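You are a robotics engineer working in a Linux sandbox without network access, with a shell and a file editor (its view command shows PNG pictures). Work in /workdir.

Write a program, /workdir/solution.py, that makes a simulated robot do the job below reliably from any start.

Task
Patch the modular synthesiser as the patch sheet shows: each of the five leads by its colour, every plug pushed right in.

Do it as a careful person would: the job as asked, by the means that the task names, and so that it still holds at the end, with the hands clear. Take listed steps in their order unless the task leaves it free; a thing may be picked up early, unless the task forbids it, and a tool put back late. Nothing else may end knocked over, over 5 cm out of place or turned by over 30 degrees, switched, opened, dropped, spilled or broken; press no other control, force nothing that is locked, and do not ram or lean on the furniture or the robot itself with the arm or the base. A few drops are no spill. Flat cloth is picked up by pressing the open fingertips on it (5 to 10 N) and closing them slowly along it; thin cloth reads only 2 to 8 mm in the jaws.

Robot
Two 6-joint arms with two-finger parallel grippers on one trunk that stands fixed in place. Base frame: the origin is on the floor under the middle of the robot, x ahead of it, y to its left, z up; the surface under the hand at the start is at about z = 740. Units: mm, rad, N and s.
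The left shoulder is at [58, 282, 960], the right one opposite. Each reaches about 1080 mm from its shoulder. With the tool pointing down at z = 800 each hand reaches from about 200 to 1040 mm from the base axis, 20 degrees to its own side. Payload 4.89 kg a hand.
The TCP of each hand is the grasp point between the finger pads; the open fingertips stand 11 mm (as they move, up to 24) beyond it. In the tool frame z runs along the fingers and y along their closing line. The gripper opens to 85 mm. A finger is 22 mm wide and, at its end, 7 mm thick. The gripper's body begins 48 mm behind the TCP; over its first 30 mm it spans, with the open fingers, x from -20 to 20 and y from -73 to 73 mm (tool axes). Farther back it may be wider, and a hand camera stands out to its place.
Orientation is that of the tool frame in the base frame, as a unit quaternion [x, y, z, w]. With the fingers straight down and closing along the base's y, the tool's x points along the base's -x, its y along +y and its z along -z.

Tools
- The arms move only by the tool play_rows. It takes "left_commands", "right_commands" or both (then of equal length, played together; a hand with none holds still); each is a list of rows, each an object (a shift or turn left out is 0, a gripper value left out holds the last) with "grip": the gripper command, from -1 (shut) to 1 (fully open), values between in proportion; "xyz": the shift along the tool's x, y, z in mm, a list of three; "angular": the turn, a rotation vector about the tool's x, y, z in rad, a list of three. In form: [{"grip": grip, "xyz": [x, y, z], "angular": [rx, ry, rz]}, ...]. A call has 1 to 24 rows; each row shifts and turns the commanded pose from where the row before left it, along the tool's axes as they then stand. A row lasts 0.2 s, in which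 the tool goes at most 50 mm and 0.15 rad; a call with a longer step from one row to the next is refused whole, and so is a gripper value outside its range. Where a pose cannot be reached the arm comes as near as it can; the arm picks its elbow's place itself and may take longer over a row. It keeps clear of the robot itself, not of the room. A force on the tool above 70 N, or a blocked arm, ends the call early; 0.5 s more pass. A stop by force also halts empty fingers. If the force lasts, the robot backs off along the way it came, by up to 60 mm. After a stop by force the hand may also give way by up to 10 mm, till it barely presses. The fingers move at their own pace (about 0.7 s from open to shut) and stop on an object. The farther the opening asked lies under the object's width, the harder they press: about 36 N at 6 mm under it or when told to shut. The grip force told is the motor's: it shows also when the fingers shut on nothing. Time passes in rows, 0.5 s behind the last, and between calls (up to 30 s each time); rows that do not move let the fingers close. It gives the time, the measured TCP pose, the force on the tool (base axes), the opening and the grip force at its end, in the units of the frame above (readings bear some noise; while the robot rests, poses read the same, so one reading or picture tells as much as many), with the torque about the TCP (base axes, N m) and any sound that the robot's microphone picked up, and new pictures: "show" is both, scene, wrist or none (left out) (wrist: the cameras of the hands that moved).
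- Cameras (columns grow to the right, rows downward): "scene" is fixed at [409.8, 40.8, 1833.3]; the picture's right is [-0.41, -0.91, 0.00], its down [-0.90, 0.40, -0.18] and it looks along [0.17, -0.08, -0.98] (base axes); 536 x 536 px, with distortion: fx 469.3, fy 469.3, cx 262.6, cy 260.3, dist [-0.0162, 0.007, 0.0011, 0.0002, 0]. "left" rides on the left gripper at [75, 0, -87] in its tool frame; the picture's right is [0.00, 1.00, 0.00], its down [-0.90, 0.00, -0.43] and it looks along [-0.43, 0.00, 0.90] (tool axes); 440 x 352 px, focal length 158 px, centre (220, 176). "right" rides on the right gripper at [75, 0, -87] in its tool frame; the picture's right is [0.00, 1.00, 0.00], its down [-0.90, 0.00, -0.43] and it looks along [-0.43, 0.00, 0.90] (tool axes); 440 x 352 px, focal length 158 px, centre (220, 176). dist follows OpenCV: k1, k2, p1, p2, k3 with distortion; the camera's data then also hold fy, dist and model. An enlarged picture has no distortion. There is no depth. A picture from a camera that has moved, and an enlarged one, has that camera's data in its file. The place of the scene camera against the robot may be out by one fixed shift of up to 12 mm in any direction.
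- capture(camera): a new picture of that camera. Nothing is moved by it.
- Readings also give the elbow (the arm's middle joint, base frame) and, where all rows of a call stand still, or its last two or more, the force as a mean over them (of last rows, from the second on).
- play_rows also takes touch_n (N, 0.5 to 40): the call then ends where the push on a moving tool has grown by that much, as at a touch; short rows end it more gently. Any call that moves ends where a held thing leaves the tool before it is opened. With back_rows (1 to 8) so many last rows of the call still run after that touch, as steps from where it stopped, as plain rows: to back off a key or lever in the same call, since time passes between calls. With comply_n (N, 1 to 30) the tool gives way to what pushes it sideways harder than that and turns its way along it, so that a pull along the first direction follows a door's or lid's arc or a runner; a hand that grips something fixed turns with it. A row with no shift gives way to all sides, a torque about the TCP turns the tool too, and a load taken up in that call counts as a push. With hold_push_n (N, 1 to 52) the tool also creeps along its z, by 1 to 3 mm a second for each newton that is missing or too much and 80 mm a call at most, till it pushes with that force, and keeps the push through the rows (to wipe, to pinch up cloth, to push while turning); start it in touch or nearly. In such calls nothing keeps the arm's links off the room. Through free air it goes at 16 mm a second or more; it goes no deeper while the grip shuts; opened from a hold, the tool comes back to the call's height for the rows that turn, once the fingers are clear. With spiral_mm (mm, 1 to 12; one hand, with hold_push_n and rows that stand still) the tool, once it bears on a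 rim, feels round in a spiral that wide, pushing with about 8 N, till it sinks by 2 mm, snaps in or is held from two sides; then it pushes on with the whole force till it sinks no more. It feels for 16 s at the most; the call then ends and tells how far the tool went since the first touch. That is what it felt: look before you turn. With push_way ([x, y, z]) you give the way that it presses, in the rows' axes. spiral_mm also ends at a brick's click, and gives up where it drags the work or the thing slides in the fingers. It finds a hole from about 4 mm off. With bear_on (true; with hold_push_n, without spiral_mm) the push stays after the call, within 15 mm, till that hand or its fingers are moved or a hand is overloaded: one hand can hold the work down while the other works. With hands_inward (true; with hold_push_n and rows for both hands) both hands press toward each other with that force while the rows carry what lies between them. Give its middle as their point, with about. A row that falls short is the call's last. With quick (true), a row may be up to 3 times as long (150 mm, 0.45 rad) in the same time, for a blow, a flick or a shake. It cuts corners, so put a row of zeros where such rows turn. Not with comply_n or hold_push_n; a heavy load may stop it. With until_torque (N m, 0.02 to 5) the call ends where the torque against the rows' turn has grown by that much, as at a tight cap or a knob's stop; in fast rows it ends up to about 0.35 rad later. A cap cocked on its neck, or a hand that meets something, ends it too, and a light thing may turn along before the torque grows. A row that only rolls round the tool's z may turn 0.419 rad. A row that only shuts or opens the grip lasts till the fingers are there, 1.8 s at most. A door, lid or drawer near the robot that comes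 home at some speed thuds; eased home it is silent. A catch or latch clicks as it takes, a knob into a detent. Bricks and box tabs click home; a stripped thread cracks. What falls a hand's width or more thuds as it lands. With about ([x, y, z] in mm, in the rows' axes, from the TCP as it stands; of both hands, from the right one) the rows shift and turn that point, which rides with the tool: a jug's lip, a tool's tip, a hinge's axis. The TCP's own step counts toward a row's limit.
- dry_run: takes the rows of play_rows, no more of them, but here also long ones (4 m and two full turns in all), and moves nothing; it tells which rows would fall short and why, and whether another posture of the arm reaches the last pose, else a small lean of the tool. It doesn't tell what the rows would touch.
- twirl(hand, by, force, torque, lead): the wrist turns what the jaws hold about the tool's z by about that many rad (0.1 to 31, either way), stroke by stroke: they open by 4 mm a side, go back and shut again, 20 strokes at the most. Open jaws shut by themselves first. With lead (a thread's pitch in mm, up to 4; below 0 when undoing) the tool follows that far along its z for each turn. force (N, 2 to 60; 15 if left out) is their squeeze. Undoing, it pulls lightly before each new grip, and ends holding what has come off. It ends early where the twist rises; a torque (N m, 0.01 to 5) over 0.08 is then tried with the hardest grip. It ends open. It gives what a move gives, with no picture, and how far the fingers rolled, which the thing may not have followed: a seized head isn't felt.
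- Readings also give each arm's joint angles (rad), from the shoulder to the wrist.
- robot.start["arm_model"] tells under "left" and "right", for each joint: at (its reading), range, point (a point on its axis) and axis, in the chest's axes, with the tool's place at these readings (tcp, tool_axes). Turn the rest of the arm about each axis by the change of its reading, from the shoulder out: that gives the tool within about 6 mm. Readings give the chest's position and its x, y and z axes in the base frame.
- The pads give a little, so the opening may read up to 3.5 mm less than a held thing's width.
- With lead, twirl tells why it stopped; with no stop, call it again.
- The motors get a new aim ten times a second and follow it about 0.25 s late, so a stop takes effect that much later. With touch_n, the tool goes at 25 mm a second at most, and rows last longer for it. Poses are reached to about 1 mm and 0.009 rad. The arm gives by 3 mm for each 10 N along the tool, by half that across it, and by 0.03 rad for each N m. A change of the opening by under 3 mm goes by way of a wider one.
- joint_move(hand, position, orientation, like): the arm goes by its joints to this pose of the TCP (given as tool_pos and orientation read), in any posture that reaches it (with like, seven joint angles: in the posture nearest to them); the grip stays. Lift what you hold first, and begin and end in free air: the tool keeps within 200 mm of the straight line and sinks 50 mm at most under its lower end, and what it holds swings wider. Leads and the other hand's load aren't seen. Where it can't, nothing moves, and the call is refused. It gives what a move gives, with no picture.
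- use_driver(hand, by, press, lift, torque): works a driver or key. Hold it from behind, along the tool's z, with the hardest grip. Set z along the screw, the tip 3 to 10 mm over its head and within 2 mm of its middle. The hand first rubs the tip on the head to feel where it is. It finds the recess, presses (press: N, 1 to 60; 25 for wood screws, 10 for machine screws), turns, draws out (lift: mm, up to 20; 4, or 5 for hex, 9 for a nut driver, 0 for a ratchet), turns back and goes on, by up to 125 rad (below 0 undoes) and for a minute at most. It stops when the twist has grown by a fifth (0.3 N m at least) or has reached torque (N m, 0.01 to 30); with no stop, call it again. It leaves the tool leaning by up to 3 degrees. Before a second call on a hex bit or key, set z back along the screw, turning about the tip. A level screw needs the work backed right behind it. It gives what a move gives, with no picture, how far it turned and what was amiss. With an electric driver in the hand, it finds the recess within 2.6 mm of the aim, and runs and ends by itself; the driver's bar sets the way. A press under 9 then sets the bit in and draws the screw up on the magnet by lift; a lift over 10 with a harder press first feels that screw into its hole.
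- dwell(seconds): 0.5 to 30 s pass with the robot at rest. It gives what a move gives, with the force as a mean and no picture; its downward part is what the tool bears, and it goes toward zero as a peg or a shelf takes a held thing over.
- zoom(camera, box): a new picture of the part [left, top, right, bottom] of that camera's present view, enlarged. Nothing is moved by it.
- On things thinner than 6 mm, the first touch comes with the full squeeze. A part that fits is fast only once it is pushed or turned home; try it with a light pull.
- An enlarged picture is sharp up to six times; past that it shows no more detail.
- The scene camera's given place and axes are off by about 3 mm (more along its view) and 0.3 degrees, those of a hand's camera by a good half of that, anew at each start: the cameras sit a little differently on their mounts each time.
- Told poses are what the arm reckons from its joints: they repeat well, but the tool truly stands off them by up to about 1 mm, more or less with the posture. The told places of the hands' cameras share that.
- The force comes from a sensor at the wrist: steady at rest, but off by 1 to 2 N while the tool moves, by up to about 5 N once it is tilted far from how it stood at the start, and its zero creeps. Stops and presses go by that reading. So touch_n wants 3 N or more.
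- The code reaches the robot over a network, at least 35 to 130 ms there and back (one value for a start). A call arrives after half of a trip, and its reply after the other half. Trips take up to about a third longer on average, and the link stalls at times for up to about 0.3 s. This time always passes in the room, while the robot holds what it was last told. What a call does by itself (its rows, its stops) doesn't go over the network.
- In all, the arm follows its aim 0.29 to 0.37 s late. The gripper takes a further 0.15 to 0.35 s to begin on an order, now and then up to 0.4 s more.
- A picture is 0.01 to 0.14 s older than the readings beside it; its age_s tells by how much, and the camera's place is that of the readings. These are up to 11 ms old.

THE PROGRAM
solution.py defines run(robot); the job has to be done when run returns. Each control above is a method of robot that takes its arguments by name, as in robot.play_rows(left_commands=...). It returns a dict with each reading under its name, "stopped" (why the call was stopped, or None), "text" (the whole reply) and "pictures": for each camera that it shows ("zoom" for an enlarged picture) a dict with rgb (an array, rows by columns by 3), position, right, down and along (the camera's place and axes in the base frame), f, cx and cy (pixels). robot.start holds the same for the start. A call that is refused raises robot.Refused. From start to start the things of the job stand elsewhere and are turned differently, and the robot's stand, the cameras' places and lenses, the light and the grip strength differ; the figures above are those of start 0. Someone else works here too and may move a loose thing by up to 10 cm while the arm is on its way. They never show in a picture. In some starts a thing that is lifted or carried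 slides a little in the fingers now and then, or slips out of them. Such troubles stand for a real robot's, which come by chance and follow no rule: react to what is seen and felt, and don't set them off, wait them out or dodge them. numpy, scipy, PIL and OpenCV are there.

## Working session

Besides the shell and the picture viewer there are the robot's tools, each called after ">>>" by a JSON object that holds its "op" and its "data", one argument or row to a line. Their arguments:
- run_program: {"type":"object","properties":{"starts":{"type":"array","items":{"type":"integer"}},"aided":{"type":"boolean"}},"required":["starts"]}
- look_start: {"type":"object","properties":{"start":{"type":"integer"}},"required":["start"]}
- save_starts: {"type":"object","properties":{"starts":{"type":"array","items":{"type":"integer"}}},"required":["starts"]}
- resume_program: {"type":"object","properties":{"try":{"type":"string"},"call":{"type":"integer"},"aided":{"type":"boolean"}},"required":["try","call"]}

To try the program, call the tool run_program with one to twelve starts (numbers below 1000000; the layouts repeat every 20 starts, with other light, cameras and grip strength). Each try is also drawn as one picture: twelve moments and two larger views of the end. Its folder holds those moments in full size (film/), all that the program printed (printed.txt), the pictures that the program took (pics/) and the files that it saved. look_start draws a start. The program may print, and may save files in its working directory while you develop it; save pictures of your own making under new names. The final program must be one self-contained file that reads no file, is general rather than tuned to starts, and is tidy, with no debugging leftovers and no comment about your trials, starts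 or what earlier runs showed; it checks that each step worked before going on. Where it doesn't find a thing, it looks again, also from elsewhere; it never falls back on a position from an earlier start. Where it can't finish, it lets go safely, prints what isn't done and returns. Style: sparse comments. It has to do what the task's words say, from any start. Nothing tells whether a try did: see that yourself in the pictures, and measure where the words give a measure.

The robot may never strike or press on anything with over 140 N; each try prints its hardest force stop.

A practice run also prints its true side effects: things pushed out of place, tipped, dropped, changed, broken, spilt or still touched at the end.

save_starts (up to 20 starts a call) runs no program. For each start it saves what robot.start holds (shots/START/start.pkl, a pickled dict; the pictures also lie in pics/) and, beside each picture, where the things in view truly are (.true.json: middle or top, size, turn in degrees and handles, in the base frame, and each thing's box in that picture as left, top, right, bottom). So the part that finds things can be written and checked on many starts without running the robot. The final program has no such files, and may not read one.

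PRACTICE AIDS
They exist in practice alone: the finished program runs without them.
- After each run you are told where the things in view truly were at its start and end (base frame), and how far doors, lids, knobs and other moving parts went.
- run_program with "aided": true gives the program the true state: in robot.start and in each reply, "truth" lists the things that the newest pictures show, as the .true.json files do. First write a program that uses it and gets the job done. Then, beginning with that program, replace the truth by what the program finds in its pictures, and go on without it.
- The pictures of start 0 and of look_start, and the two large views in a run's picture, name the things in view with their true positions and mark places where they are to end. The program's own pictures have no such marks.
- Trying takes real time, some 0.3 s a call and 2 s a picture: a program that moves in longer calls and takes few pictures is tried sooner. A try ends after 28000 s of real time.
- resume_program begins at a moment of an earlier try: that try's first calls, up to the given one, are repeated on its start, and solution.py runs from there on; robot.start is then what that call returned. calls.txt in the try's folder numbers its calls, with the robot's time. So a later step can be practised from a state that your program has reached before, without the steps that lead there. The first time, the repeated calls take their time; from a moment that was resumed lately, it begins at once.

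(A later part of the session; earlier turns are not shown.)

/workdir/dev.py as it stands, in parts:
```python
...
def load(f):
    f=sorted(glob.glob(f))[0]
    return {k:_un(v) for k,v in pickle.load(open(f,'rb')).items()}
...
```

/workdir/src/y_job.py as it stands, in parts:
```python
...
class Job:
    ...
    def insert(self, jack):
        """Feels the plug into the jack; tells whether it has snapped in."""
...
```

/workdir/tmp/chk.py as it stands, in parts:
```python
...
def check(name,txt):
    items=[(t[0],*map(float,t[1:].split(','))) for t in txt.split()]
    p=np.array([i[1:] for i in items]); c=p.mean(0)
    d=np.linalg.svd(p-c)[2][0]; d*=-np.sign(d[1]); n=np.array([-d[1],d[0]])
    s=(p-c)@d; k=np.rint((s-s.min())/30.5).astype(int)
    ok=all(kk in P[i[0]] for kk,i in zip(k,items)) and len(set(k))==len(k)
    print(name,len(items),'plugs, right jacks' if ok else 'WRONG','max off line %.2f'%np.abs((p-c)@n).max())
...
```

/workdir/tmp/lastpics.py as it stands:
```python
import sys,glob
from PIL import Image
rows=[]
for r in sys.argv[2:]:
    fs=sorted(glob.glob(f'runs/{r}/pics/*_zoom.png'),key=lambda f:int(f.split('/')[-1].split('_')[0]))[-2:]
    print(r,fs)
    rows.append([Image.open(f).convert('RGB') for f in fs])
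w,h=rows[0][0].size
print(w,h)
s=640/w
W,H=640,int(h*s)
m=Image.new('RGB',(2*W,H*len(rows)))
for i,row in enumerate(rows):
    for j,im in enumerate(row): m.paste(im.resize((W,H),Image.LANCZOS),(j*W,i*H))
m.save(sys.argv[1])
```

>>> {"op": "run_program", "data": {
  "starts": [4007,4108,4210,4312,4414,4515,4616,4717,4818,4919]
}}

```text
start 4007: the program ran to its end; ended at 624 s after 407 calls; force stops 0; side effects: none; picture: runs/037_start4007/film.png
truly, at the start (base frame, mm): yellow patch lead middle [535.0, -256.0, 742.0]; yellow patch plug middle [649.0, -247.0, 745.0], turned 85.0 degrees; yellow patch plug middle [646.0, -285.0, 745.0], turned 85.0 degrees; green patch lead middle [612.0, 375.0, 742.0]; green patch plug middle [713.0, 322.0, 745.0], turned 53.0 degrees; green patch plug middle [690.0, 292.0, 745.0], turned 53.0 degrees; blue patch lead middle [656.0, -459.0, 742.0]; blue patch plug middle [754.0, -400.0, 745.0], turned 111.0 degrees; blue patch plug middle [767.0, -435.0, 745.0], turned 111.0 degrees; red patch lead middle [646.0, 231.0, 742.0]; white patch lead middle [575.0, -324.0, 742.0]; white patch plug middle [686.0, -347.0, 745.0], turned 68.0 degrees; white patch plug middle [672.0, -383.0, 745.0], turned 68.0 degrees; modular synthesiser middle [636.0, -15.0, 812.0], turned -91.0 degrees
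truly, at the end (base frame, mm): yellow patch lead middle [474.0, 122.0, 767.0]; yellow patch plug middle [579.0, 93.0, 782.0], turned 89.0 degrees; yellow patch plug middle [581.0, 154.0, 782.0], turned -92.0 degrees; green patch lead middle [471.0, 81.0, 760.0]; green patch plug middle [580.0, 124.0, 782.0], turned 89.0 degrees; green patch plug middle [578.0, 32.0, 782.0], turned 89.0 degrees; blue patch lead middle [475.0, -17.0, 769.0]; blue patch plug middle [575.0, -90.0, 782.0], turned -91.0 degrees; blue patch plug middle [579.0, 63.0, 782.0], turned 89.0 degrees; red patch lead middle [469.0, -18.0, 764.0]; red patch plug middle [576.0, -29.0, 782.0], turned 89.0 degrees; red patch plug middle [577.0, 2.0, 782.0], turned -94.0 degrees; white patch lead middle [469.0, -88.0, 765.0]; white patch plug middle [574.0, -120.0, 782.0], turned -91.0 degrees; white patch plug middle [576.0, -59.0, 782.0], turned 89.0 degrees; red mixer knob middle [490.0, 515.0, 749.0], turned -156.0 degrees
Trying again: the yellow plug is not where it was seen.
All five leads are patched.

start 4108: the program ran to its end; ended at 601 s after 378 calls; force stops 0; side effects: none; picture: runs/037_start4108/film.png
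truly, at the start (base frame, mm): yellow patch lead middle [600.0, -202.0, 742.0]; yellow patch plug middle [714.0, -198.0, 745.0], turned 82.0 degrees; yellow patch plug middle [709.0, -235.0, 745.0], turned 82.0 degrees; green patch lead middle [673.0, 432.0, 742.0]; blue patch lead middle [552.0, -402.0, 742.0]; blue patch plug middle [651.0, -346.0, 745.0], turned 110.0 degrees; blue patch plug middle [664.0, -381.0, 745.0], turned 110.0 degrees; red patch lead middle [590.0, 259.0, 742.0]; red patch plug middle [697.0, 298.0, 745.0], turned 100.0 degrees; white patch lead middle [689.0, -299.0, 742.0]; white patch plug middle [800.0, -275.0, 745.0], turned 93.0 degrees; white patch plug middle [802.0, -313.0, 745.0], turned 93.0 degrees
truly, at the end (base frame, mm): yellow patch lead middle [542.0, 163.0, 765.0]; green patch lead middle [539.0, 116.0, 760.0]; green patch plug middle [646.0, 70.0, 782.0], turned 89.0 degrees; blue patch lead middle [540.0, 29.0, 765.0]; blue patch plug middle [647.0, 101.0, 782.0], turned 89.0 degrees; blue patch plug middle [643.0, -52.0, 782.0], turned 88.0 degrees; red patch lead middle [536.0, 20.0, 761.0]; red patch plug middle [645.0, 40.0, 782.0], turned 89.0 degrees; red patch plug middle [645.0, 9.0, 782.0], turned 89.0 degrees; white patch lead middle [537.0, -52.0, 768.0]; white patch plug middle [643.0, -82.0, 782.0], turned -92.0 degrees; white patch plug middle [644.0, -21.0, 782.0], turned 89.0 degrees; red mixer knob middle [540.0, 565.0, 749.0], turned -156.0 degrees
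All five leads are patched.

start 4210: the program ran to its end; ended at 583 s after 384 calls; force stops 0; side effects: none; picture: runs/037_start4210/film.png
truly, at the start (base frame, mm): yellow patch lead middle [520.0, -251.0, 744.0]; yellow patch plug middle [634.0, -243.0, 745.0], turned 86.0 degrees; yellow patch plug middle [631.0, -264.0, 745.0], turned 91.0 degrees; green patch lead middle [619.0, 332.0, 742.0]; green patch plug middle [732.0, 320.0, 745.0], turned 74.0 degrees; green patch plug middle [722.0, 284.0, 745.0], turned 74.0 degrees; blue patch lead middle [625.0, -323.0, 742.0]; blue patch plug middle [733.0, -351.0, 745.0], turned 66.0 degrees; blue patch plug middle [722.0, -386.0, 745.0], turned 66.0 degrees; red patch lead middle [536.0, 239.0, 742.0]; red patch plug middle [649.0, 252.0, 745.0], turned 87.0 degrees; red patch plug middle [647.0, 214.0, 745.0], turned 87.0 degrees; white patch lead middle [604.0, -267.0, 744.0]; white patch plug middle [716.0, -267.0, 745.0], turned 84.0 degrees; white patch plug middle [715.0, -279.0, 745.0], turned 90.0 degrees; modular synthesiser middle [644.0, -17.0, 812.0], turned -84.0 degrees
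truly, at the end (base frame, mm): yellow patch lead middle [467.0, 98.0, 768.0]; yellow patch plug middle [575.0, 83.0, 782.0], turned 96.0 degrees; yellow patch plug middle [569.0, 144.0, 782.0], turned -85.0 degrees; green patch lead middle [469.0, 59.0, 759.0]; green patch plug middle [572.0, 114.0, 782.0], turned 96.0 degrees; green patch plug middle [581.0, 22.0, 782.0], turned 96.0 degrees; blue patch lead middle [485.0, -37.0, 770.0]; blue patch plug middle [593.0, -99.0, 782.0], turned -84.0 degrees; blue patch plug middle [578.0, 53.0, 782.0], turned 96.0 degrees; red patch lead middle [478.0, -38.0, 765.0]; red patch plug middle [587.0, -38.0, 782.0], turned 96.0 degrees; red patch plug middle [584.0, -8.0, 782.0], turned -86.0 degrees; white patch lead middle [484.0, -106.0, 763.0]; white patch plug middle [596.0, -129.0, 782.0], turned -84.0 degrees; white patch plug middle [590.0, -69.0, 782.0], turned -84.0 degrees; red mixer knob middle [490.0, 515.0, 749.0], turned -156.0 degrees
All five leads are patched.

start 4312: the program ran to its end; ended at 541 s after 361 calls; force stops 0; side effects: none; picture: runs/037_start4312/film.png
truly, at the start (base frame, mm): yellow patch lead middle [497.0, -68.0, 742.0]; yellow patch plug middle [608.0, -93.0, 745.0], turned 67.0 degrees; yellow patch plug middle [593.0, -128.0, 745.0], turned 67.0 degrees; green patch lead middle [509.0, 460.0, 742.0]; green patch plug middle [623.0, 453.0, 745.0], turned 77.0 degrees; green patch plug middle [614.0, 416.0, 745.0], turned 77.0 degrees; blue patch lead middle [597.0, -281.0, 742.0]; blue patch plug middle [706.0, -316.0, 745.0], turned 63.0 degrees; blue patch plug middle [688.0, -350.0, 745.0], turned 63.0 degrees; red patch lead middle [714.0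, 351.0, 742.0]; white patch lead middle [749.0, -180.0, 742.0]; modular synthesiser middle [724.0, 80.0, 812.0], turned -90.0 degrees; blue mixer knob middle [540.0, 562.0, 749.0], turned -147.0 degrees
truly, at the end (base frame, mm): yellow patch lead middle [560.0, 219.0, 765.0]; yellow patch plug middle [666.0, 187.0, 782.0], turned 89.0 degrees; yellow patch plug middle [666.0, 248.0, 782.0], turned 92.0 degrees; green patch lead middle [558.0, 172.0, 761.0]; green patch plug middle [666.0, 218.0, 782.0], turned 90.0 degrees; green patch plug middle [666.0, 126.0, 782.0], turned 90.0 degrees; blue patch lead middle [564.0, 75.0, 769.0]; blue patch plug middle [665.0, 4.0, 782.0], turned -90.0 degrees; blue patch plug middle [666.0, 156.0, 782.0], turned 90.0 degrees; red patch lead middle [558.0, 78.0, 765.0]; red patch plug middle [665.0, 65.0, 782.0], turned 90.0 degrees; red patch plug middle [666.0, 96.0, 782.0], turned -92.0 degrees; white patch lead middle [558.0, 7.0, 769.0]; white patch plug middle [665.0, -26.0, 782.0], turned -92.0 degrees; white patch plug middle [665.0, 35.0, 782.0], turned 90.0 degrees; red mixer knob middle [540.0, 615.0, 749.0], turned -156.0 degrees
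All five leads are patched.

start 4414: the program ran to its end; ended at 542 s after 355 calls; force stops 0; side effects: none; picture: runs/037_start4414/film.png
truly, at the start (base frame, mm): yellow patch lead middle [582.0, -83.0, 742.0]; yellow patch plug middle [694.0, -61.0, 745.0], turned 92.0 degrees; yellow patch plug middle [695.0, -99.0, 745.0], turned 92.0 degrees; green patch lead middle [699.0, 422.0, 742.0]; green patch plug middle [800.0, 469.0, 745.0], turned 111.0 degrees; green patch plug middle [814.0, 433.0, 745.0], turned 111.0 degrees; blue patch lead middle [621.0, -320.0, 742.0]; blue patch plug middle [724.0, -272.0, 745.0], turned 106.0 degrees; blue patch plug middle [735.0, -308.0, 745.0], turned 106.0 degrees; red patch lead middle [539.0, 342.0, 742.0]; red patch plug middle [644.0, 385.0, 745.0], turned 103.0 degrees; red patch plug middle [652.0, 348.0, 745.0], turned 103.0 degrees; white patch lead middle [544.0, -239.0, 742.0]; white patch plug middle [631.0, -166.0, 745.0], turned 120.0 degrees; white patch plug middle [650.0, -199.0, 745.0], turned 120.0 degrees; modular synthesiser middle [800.0, 123.0, 812.0], turned -91.0 degrees
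truly, at the end (base frame, mm): yellow patch lead middle [637.0, 263.0, 767.0]; yellow patch plug middle [743.0, 231.0, 782.0], turned 89.0 degrees; yellow patch plug middle [745.0, 292.0, 782.0], turned -92.0 degrees; green patch lead middle [643.0, 214.0, 761.0]; green patch plug middle [742.0, 170.0, 782.0], turned 88.0 degrees; green patch plug middle [744.0, 262.0, 782.0], turned 89.0 degrees; blue patch lead middle [636.0, 130.0, 763.0]; blue patch plug middle [743.0, 201.0, 782.0], turned 89.0 degrees; blue patch plug middle [739.0, 48.0, 782.0], turned 88.0 degrees; red patch lead middle [632.0, 127.0, 763.0]; red patch plug middle [741.0, 109.0, 782.0], turned -91.0 degrees; red patch plug middle [741.0, 140.0, 782.0], turned -91.0 degrees; white patch lead middle [630.0, 54.0, 762.0]; white patch plug middle [740.0, 79.0, 782.0], turned 89.0 degrees; white patch plug middle [738.0, 18.0, 782.0], turned 89.0 degrees
All five leads are patched.

start 4515: the program ran to its end; ended at 496 s after 335 calls; force stops 0; side effects: none; picture: runs/037_start4515/film.png
truly, at the start (base frame, mm): yellow patch lead middle [514.0, -284.0, 742.0]; yellow patch plug middle [623.0, -252.0, 745.0], turned 97.0 degrees; yellow patch plug middle [628.0, -290.0, 745.0], turned 97.0 degrees; green patch lead middle [539.0, 357.0, 742.0]; green patch plug middle [653.0, 353.0, 745.0], turned 78.0 degrees; green patch plug middle [645.0, 315.0, 745.0], turned 78.0 degrees; blue patch lead middle [647.0, -388.0, 742.0]; blue patch plug middle [760.0, -401.0, 745.0], turned 93.0 degrees; red patch lead middle [552.0, 206.0, 742.0]; red patch plug middle [659.0, 245.0, 745.0], turned 100.0 degrees; red patch plug middle [666.0, 208.0, 745.0], turned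 100.0 degrees; white patch lead middle [459.0, -388.0, 742.0]; white patch plug middle [547.0, -316.0, 745.0], turned 120.0 degrees; white patch plug middle [566.0, -349.0, 745.0], turned 120.0 degrees; modular synthesiser middle [694.0, -30.0, 812.0], turned -90.0 degrees
truly, at the end (base frame, mm): yellow patch lead middle [525.0, 103.0, 762.0]; yellow patch plug middle [635.0, 137.0, 782.0], turned 90.0 degrees; yellow patch plug middle [635.0, 76.0, 782.0], turned 90.0 degrees; green patch lead middle [527.0, 59.0, 760.0]; green patch plug middle [635.0, 107.0, 782.0], turned 90.0 degrees; green patch plug middle [635.0, 15.0, 782.0], turned 90.0 degrees; blue patch lead middle [529.0, -29.0, 769.0]; blue patch plug middle [635.0, 46.0, 782.0], turned 90.0 degrees; blue patch plug middle [635.0, -106.0, 782.0], turned 90.0 degrees; red patch lead middle [527.0, -35.0, 764.0]; red patch plug middle [635.0, -46.0, 782.0], turned 90.0 degrees; red patch plug middle [635.0, -15.0, 782.0], turned -91.0 degrees; white patch lead middle [527.0, -106.0, 769.0]; white patch plug middle [635.0, -137.0, 782.0], turned -90.0 degrees; white patch plug middle [635.0, -76.0, 782.0], turned 90.0 degrees; red mixer knob middle [490.0, 515.0, 749.0], turned -156.0 degrees
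All five leads are patched.

start 4616: the program ran to its end; ended at 505 s after 339 calls; force stops 0; side effects: none; picture: runs/037_start4616/film.png
truly, at the start (base frame, mm): yellow patch lead middle [548.0, -138.0, 742.0]; yellow patch plug middle [653.0, -95.0, 745.0], turned 103.0 degrees; yellow patch plug middle [662.0, -132.0, 745.0], turned 103.0 degrees; green patch lead middle [715.0, 328.0, 745.0]; green patch plug middle [804.0, 397.0, 745.0], turned 119.0 degrees; green patch plug middle [822.0, 364.0, 745.0], turned 119.0 degrees; blue patch lead middle [771.0, -155.0, 742.0]; red patch lead middle [606.0, 385.0, 742.0]; red patch plug middle [715.0, 353.0, 745.0], turned 64.0 degrees; red patch plug middle [698.0, 319.0, 745.0], turned 64.0 degrees; white patch lead middle [573.0, -254.0, 742.0]; white patch plug middle [685.0, -235.0, 745.0], turned 90.0 degrees; white patch plug middle [685.0, -273.0, 745.0], turned 90.0 degrees; modular synthesiser middle [794.0, 73.0, 812.0], turned -92.0 degrees; red mixer knob middle [645.0, 562.0, 749.0], turned -112.0 degrees; blue mixer knob middle [590.0, 562.0, 749.0], turned -147.0 degrees
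truly, at the end (base frame, mm): yellow patch lead middle [634.0, 219.0, 767.0]; yellow patch plug middle [739.0, 182.0, 782.0], turned 88.0 degrees; yellow patch plug middle [742.0, 243.0, 782.0], turned -94.0 degrees; green patch lead middle [636.0, 176.0, 770.0]; green patch plug middle [737.0, 121.0, 782.0], turned 87.0 degrees; green patch plug middle [741.0, 212.0, 782.0], turned -93.0 degrees; blue patch lead middle [632.0, 78.0, 773.0]; blue patch plug middle [732.0, -1.0, 782.0], turned -94.0 degrees; red patch lead middle [626.0, 79.0, 761.0]; red patch plug middle [736.0, 90.0, 782.0], turned 88.0 degrees; red patch plug middle [734.0, 60.0, 782.0], turned 88.0 degrees; white patch lead middle [625.0, 0.0, 767.0]; white patch plug middle [731.0, -32.0, 782.0], turned -92.0 degrees; white patch plug middle [733.0, 29.0, 782.0], turned 88.0 degrees
All five leads are patched.

start 4717: the program ran to its end; ended at 499 s after 335 calls; force stops 0; side effects: none; picture: runs/037_start4717/film.png
truly, at the start (base frame, mm): yellow patch lead middle [759.0, -284.0, 742.0]; yellow patch plug middle [872.0, -267.0, 745.0], turned 89.0 degrees; yellow patch plug middle [871.0, -305.0, 745.0], turned 89.0 degrees; green patch lead middle [779.0, 368.0, 742.0]; blue patch lead middle [612.0, -446.0, 742.0]; blue patch plug middle [722.0, -418.0, 745.0], turned 95.0 degrees; blue patch plug middle [725.0, -455.0, 745.0], turned 95.0 degrees; red patch lead middle [594.0, 212.0, 742.0]; red patch plug middle [701.0, 252.0, 745.0], turned 101.0 degrees; red patch plug middle [708.0, 215.0, 745.0], turned 101.0 degrees; white patch lead middle [692.0, -346.0, 742.0]; white patch plug middle [805.0, -327.0, 745.0], turned 90.0 degrees; white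 patch plug middle [804.0, -365.0, 745.0], turned 90.0 degrees; modular synthesiser middle [749.0, -21.0, 812.0], turned -94.0 degrees
truly, at the end (base frame, mm): yellow patch lead middle [591.0, 128.0, 769.0]; yellow patch plug middle [697.0, 89.0, 782.0], turned -94.0 degrees; yellow patch plug middle [701.0, 150.0, 782.0], turned 87.0 degrees; green patch lead middle [588.0, 78.0, 759.0]; green patch plug middle [699.0, 120.0, 782.0], turned 86.0 degrees; green patch plug middle [693.0, 29.0, 782.0], turned 86.0 degrees; blue patch lead middle [584.0, -9.0, 769.0]; blue patch plug middle [695.0, 59.0, 782.0], turned 86.0 degrees; blue patch plug middle [685.0, -93.0, 782.0], turned 86.0 degrees; red patch lead middle [583.0, -16.0, 763.0]; red patch plug middle [689.0, -32.0, 782.0], turned 86.0 degrees; red patch plug middle [691.0, -2.0, 782.0], turned -96.0 degrees; white patch lead middle [579.0, -86.0, 766.0]; white patch plug middle [683.0, -124.0, 782.0], turned -93.0 degrees; white patch plug middle [687.0, -63.0, 782.0], turned 86.0 degrees
All five leads are patched.

start 4818: the program ran to its end; ended at 559 s after 377 calls; force stops 0; side effects: none; picture: runs/037_start4818/film.png
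truly, at the start (base frame, mm): yellow patch lead middle [580.0, -177.0, 742.0]; yellow patch plug middle [694.0, -189.0, 745.0], turned 75.0 degrees; yellow patch plug middle [683.0, -225.0, 745.0], turned 75.0 degrees; green patch lead middle [537.0, 388.0, 742.0]; green patch plug middle [647.0, 360.0, 745.0], turned 66.0 degrees; green patch plug middle [632.0, 325.0, 745.0], turned 66.0 degrees; blue patch lead middle [721.0, -334.0, 742.0]; blue patch plug middle [834.0, -327.0, 745.0], turned 84.0 degrees; red patch lead middle [625.0, 279.0, 742.0]; red patch plug middle [738.0, 267.0, 745.0], turned 93.0 degrees; white patch lead middle [712.0, -217.0, 744.0]; white patch plug middle [825.0, -226.0, 745.0], turned 76.0 degrees; white patch plug middle [815.0, -263.0, 745.0], turned 75.0 degrees; modular synthesiser middle [744.0, 38.0, 812.0], turned -92.0 degrees
truly, at the end (base frame, mm): yellow patch lead middle [581.0, 176.0, 763.0]; yellow patch plug middle [689.0, 147.0, 782.0], turned -92.0 degrees; yellow patch plug middle [691.0, 208.0, 782.0], turned -92.0 degrees; green patch lead middle [583.0, 139.0, 767.0]; green patch plug middle [686.0, 86.0, 782.0], turned 88.0 degrees; green patch plug middle [690.0, 177.0, 782.0], turned -92.0 degrees; blue patch lead middle [583.0, 40.0, 772.0]; blue patch plug middle [682.0, -36.0, 782.0], turned -92.0 degrees; blue patch plug middle [687.0, 117.0, 782.0], turned 88.0 degrees; red patch lead middle [576.0, 38.0, 760.0]; red patch plug middle [685.0, 56.0, 782.0], turned 88.0 degrees; red patch plug middle [684.0, 25.0, 782.0], turned 88.0 degrees; white patch lead middle [577.0, -30.0, 769.0]; white patch plug middle [681.0, -66.0, 782.0], turned -94.0 degrees; white patch plug middle [683.0,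 -5.0, 782.0], turned 88.0 degrees
All five leads are patched.

start 4919: the program ran to its end; ended at 569 s after 377 calls; force stops 0; side effects: none; picture: runs/037_start4919/film.png
truly, at the start (base frame, mm): yellow patch lead middle [540.0, -116.0, 742.0]; yellow patch plug middle [651.0, -140.0, 745.0], turned 68.0 degrees; yellow patch plug middle [636.0, -175.0, 745.0], turned 68.0 degrees; green patch lead middle [600.0, 426.0, 742.0]; green patch plug middle [714.0, 431.0, 745.0], turned 83.0 degrees; green patch plug middle [709.0, 393.0, 745.0], turned 83.0 degrees; blue patch lead middle [648.0, -323.0, 742.0]; blue patch plug middle [761.0, -308.0, 745.0], turned 88.0 degrees; blue patch plug middle [759.0, -346.0, 745.0], turned 88.0 degrees; red patch lead middle [611.0, 280.0, 742.0]; red patch plug middle [709.0, 337.0, 745.0], turned 110.0 degrees; red patch plug middle [723.0, 301.0, 745.0], turned 110.0 degrees; white patch lead middle [641.0, -204.0, 742.0]; white patch plug middle [755.0, -216.0, 745.0], turned 72.0 degrees; white patch plug middle [744.0, -252.0, 745.0], turned 72.0 degrees; red mixer knob middle [645.0, 562.0, 749.0], turned -112.0 degrees
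truly, at the end (base frame, mm): yellow patch lead middle [598.0, 212.0, 767.0]; yellow patch plug middle [705.0, 181.0, 782.0], turned 90.0 degrees; yellow patch plug middle [705.0, 242.0, 782.0], turned -90.0 degrees; green patch lead middle [597.0, 164.0, 761.0]; green patch plug middle [705.0, 211.0, 782.0], turned 90.0 degrees; green patch plug middle [704.0, 120.0, 782.0], turned 90.0 degrees; blue patch lead middle [600.0, 76.0, 763.0]; blue patch plug middle [705.0, 150.0, 782.0], turned 90.0 degrees; blue patch plug middle [704.0, -2.0, 782.0], turned 90.0 degrees; red patch lead middle [599.0, 68.0, 760.0]; red patch plug middle [705.0, 59.0, 782.0], turned 90.0 degrees; red patch plug middle [705.0, 89.0, 782.0], turned 90.0 degrees; white patch lead middle [599.0, 1.0, 767.0]; white patch plug middle [704.0, -33.0, 782.0], turned -103.0 degrees; white patch plug middle [704.0, 28.0, 782.0], turned 90.0 degrees
All five leads are patched.
```

```bash
cd /workdir && python3 - <<'E'
import sys; sys.path.insert(0,'tmp')
from chk import check
for n,t in {
4007:"y579,93 y581,154 g580,124 g578,32 b575,-90 b579,63 r576,-29 r577,2 w574,-120 w576,-59",
4210:"y575,83 y569,144 g572,114 g581,22 b593,-99 b578,53 r587,-38 r584,-8 w596,-129 w590,-69",
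4312:"y666,187 y666,248 g666,218 g666,126 b665,4 b666,156 r665,65 r666,96 w665,-26 w665,35",
4414:"y743,231 y745,292 g742,170 g744,262 b743,201 b739,48 r741,109 r741,140 w740,79 w738,18",
4515:"y635,137 y635,76 g635,107 g635,15 b635,46 b635,-106 r635,-46 r635,-15 w635,-137 w635,-76",
4616:"y739,182 y742,243 g737,121 g741,212 b732,-1 r736,90 r734,60 w731,-32 w733,29",
4717:"y697,89 y701,150 g699,120 g693,29 b695,59 b685,-93 r689,-32 r691,-2 w683,-124 w687,-63",
4818:"y689,147 y691,208 g686,86 g690,177 b682,-36 b687,117 r685,56 r684,25 w681,-66 w683,-5",
4919:"y705,181 y705,242 g705,211 g704,120 b705,150 b704,-2 r705,59 r705,89 w704,-33 w704,28"}.items(): check(n,t)
E
python3 tmp/lastpics.py tmp/end_b.png 037_start4108 037_start4616 037_start4919; head -c 600 runs/037_start4007/calls.txt; echo; cat runs/037_start4007/printed.txt
```

```text
4007 10 plugs, right jacks max off line 0.37
4210 10 plugs, right jacks max off line 0.05
4312 10 plugs, right jacks max off line 0.47
4414 10 plugs, right jacks max off line 0.50
4515 10 plugs, right jacks max off line 0.00
4616 9 plugs, right jacks max off line 0.46
4717 10 plugs, right jacks max off line 0.03
4818 10 plugs, right jacks max off line 0.51
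4919 10 plugs, right jacks max off line 0.66
037_start4108 ['runs/037_start4108/pics/414_zoom.png', 'runs/037_start4108/pics/416_zoom.png']
037_start4616 ['runs/037_start4616/pics/373_zoom.png', 'runs/037_start4616/pics/375_zoom.png']
037_start4919 ['runs/037_start4919/pics/412_zoom.png', 'runs/037_start4919/pics/415_zoom.png']
440 352
1 1.6 s play_rows
2 1.7 s zoom
3 2.7 s play_rows
4 2.8 s zoom
5 6.6 s play_rows
6 8.3 s play_rows
7 8.4 s zoom
8 10.7 s play_rows
9 10.8 s zoom
10 12.5 s play_rows
11 12.6 s zoom
12 14.8 s play_rows
13 14.9 s zoom
14 15.4 s zoom
15 17.5 s play_rows
16 17.7 s zoom
17 17.8 s zoom
18 17.9 s zoom
19 18.1 s zoom
20 18.2 s zoom
21 18.3 s zoom
22 18.4 s zoom
23 18.6 s zoom
24 18.7 s zoom
25 18.8 s zoom
26 18.9 s zoom
27 19.0 s zoom
28 23.0 s play_rows
29 23.1 s zoom
30 24.8 s play_rows
31 24.9 s zoom
32 26.4 s play_rows
33 27.8 s play_rows
34 29.8 s play_rows
35 31.1 s play_rows
36 51.4 s play_rows
3
Trying again: the yellow plug is not where it was seen.
All five leads are patched.
```

View /workdir/tmp/end_b.png

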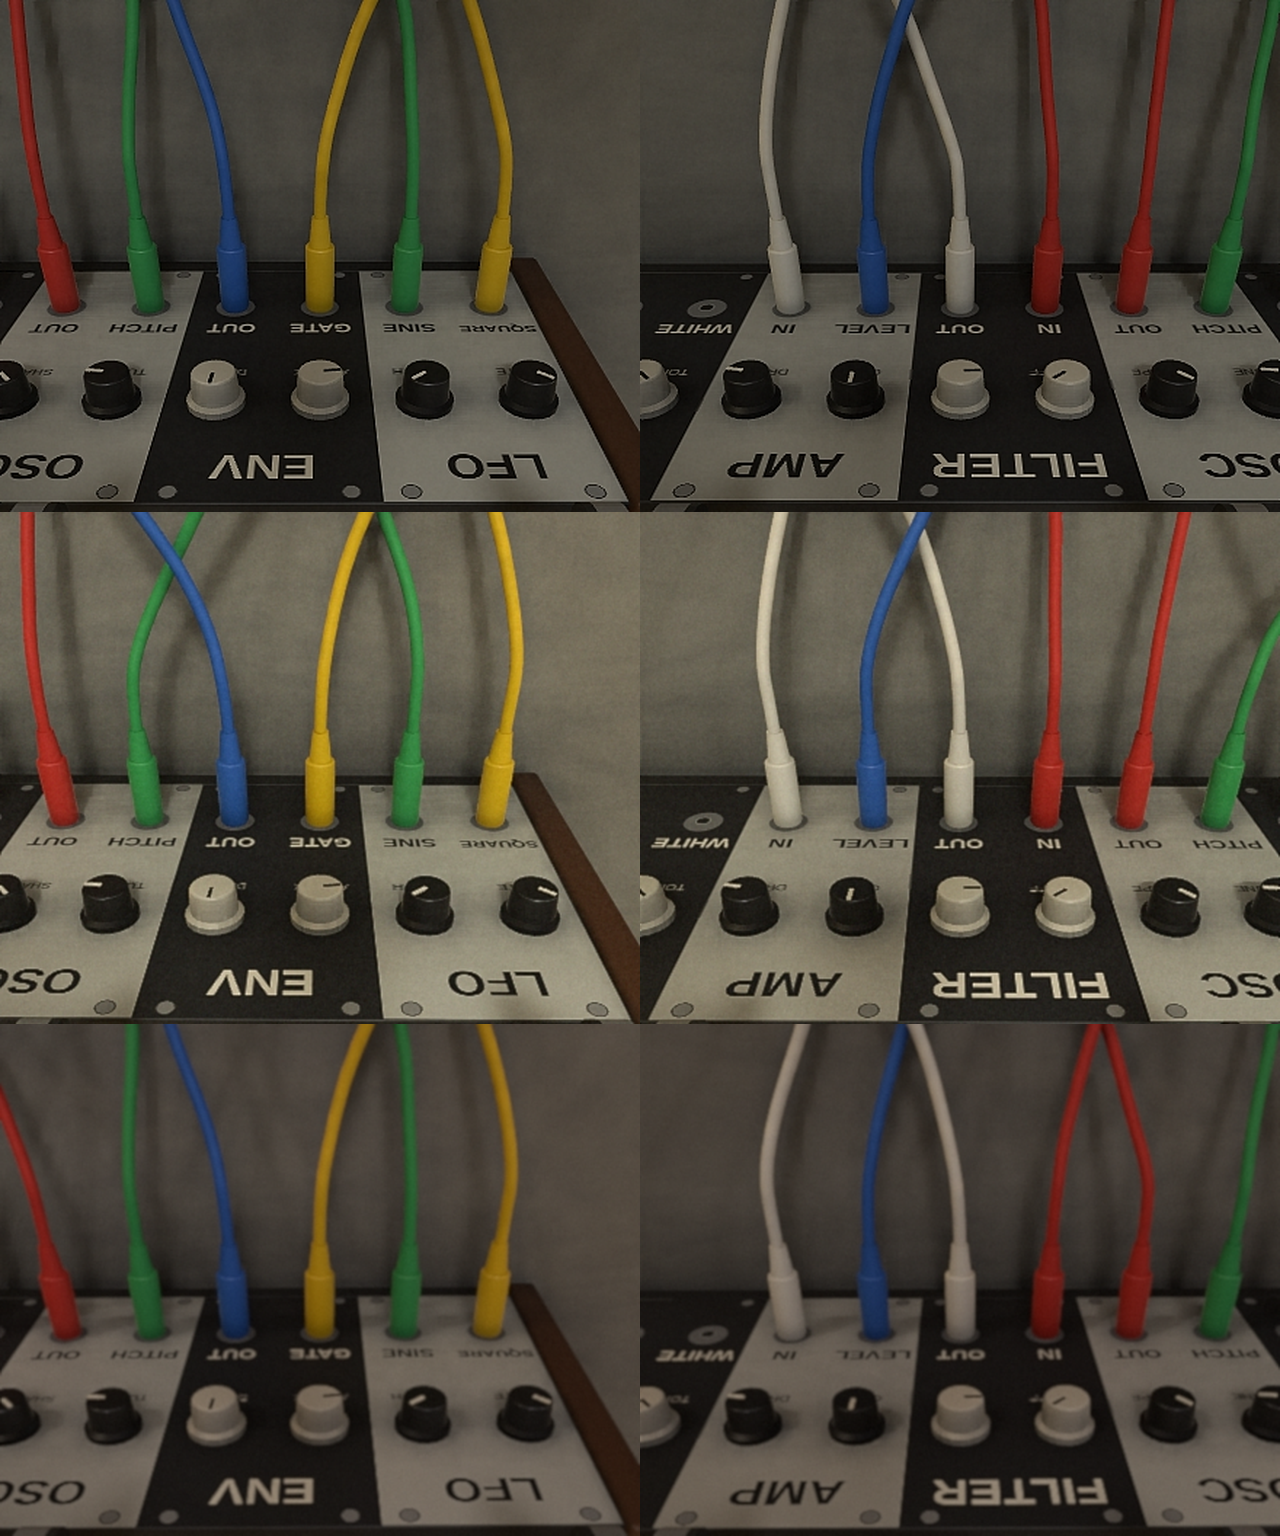

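```bash
cd /workdir && python3 - <<'E'
import glob,json
from PIL import Image,ImageDraw
fs=sorted(glob.glob('runs/037_start4007/pics/*_zoom.json'),key=lambda f:int(f.split('/')[-1].split('_')[0]))
sel=[]
for f in fs:
    j=json.load(open(f))
    ff=j.get('f') or j.get('fx')
    sel.append((f,ff))
import collections
print(collections.Counter(round(x[1]/10)*10 for x in sel))
f0=[x[1] for x in sel][0]/2.3
s=[f for f,ff in sel if abs(ff/f0-4.5)<0.03]
print(len(s))
W,H=220,176
m=Image.new('RGB',(6*W,H*((len(s)+5)//6)))
for i,f in enumerate(s):
    im=Image.open(f[:-4]+'png').convert('RGB').resize((W,H)); ImageDraw.Draw(im).text((3,3),f.split('/')[-1][:3],fill='cyan')
    m.paste(im,(i%6*W,i//6*H))
m.save('tmp/sights_4007.png')
E
```

```text
Counter({790: 111, 710: 22, 510: 20, 190: 10, 400: 10, 470: 6, 360: 2, 210: 1, 220: 1, 320: 1})
22
```

View /workdir/tmp/sights_4007.png

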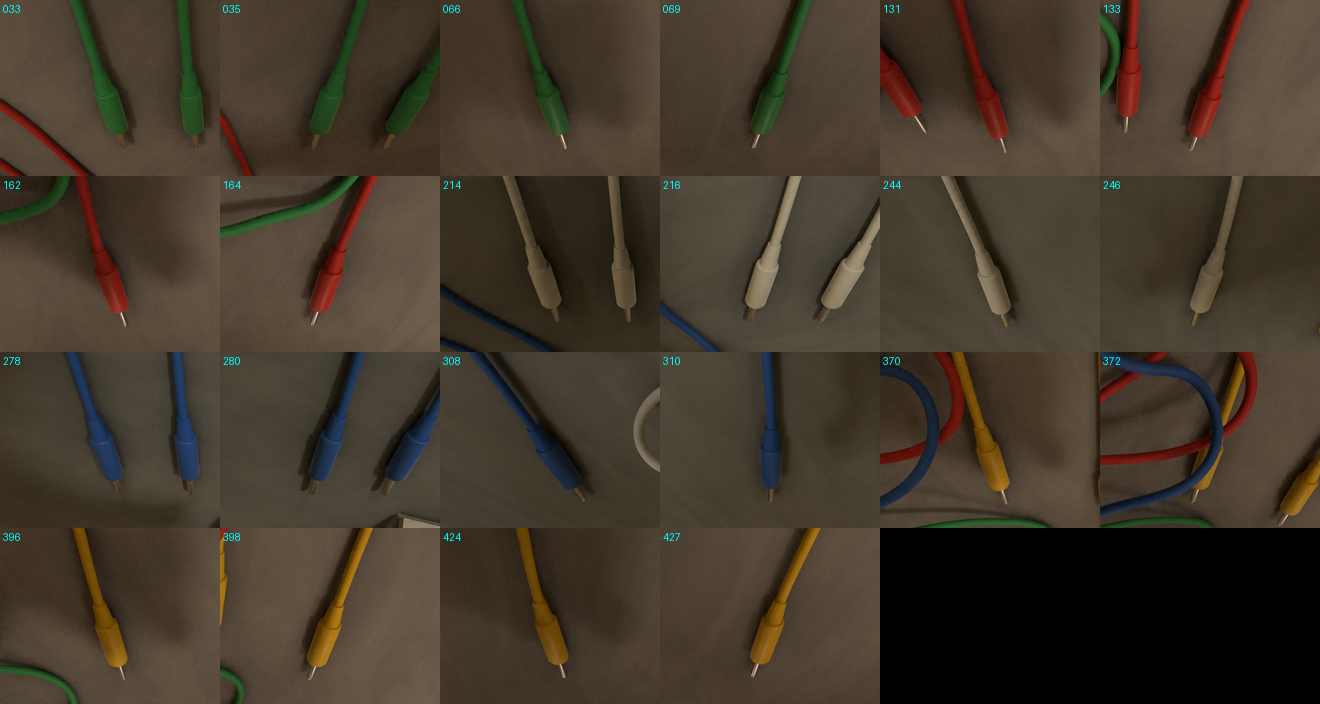

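```bash
cd /workdir && cmp solution.py runs/037_start4919/solution.py && cmp solution.py runs/036_start3002/solution.py && echo "solution.py is the version that ran"
```

```text
solution.py is the version that ran
```

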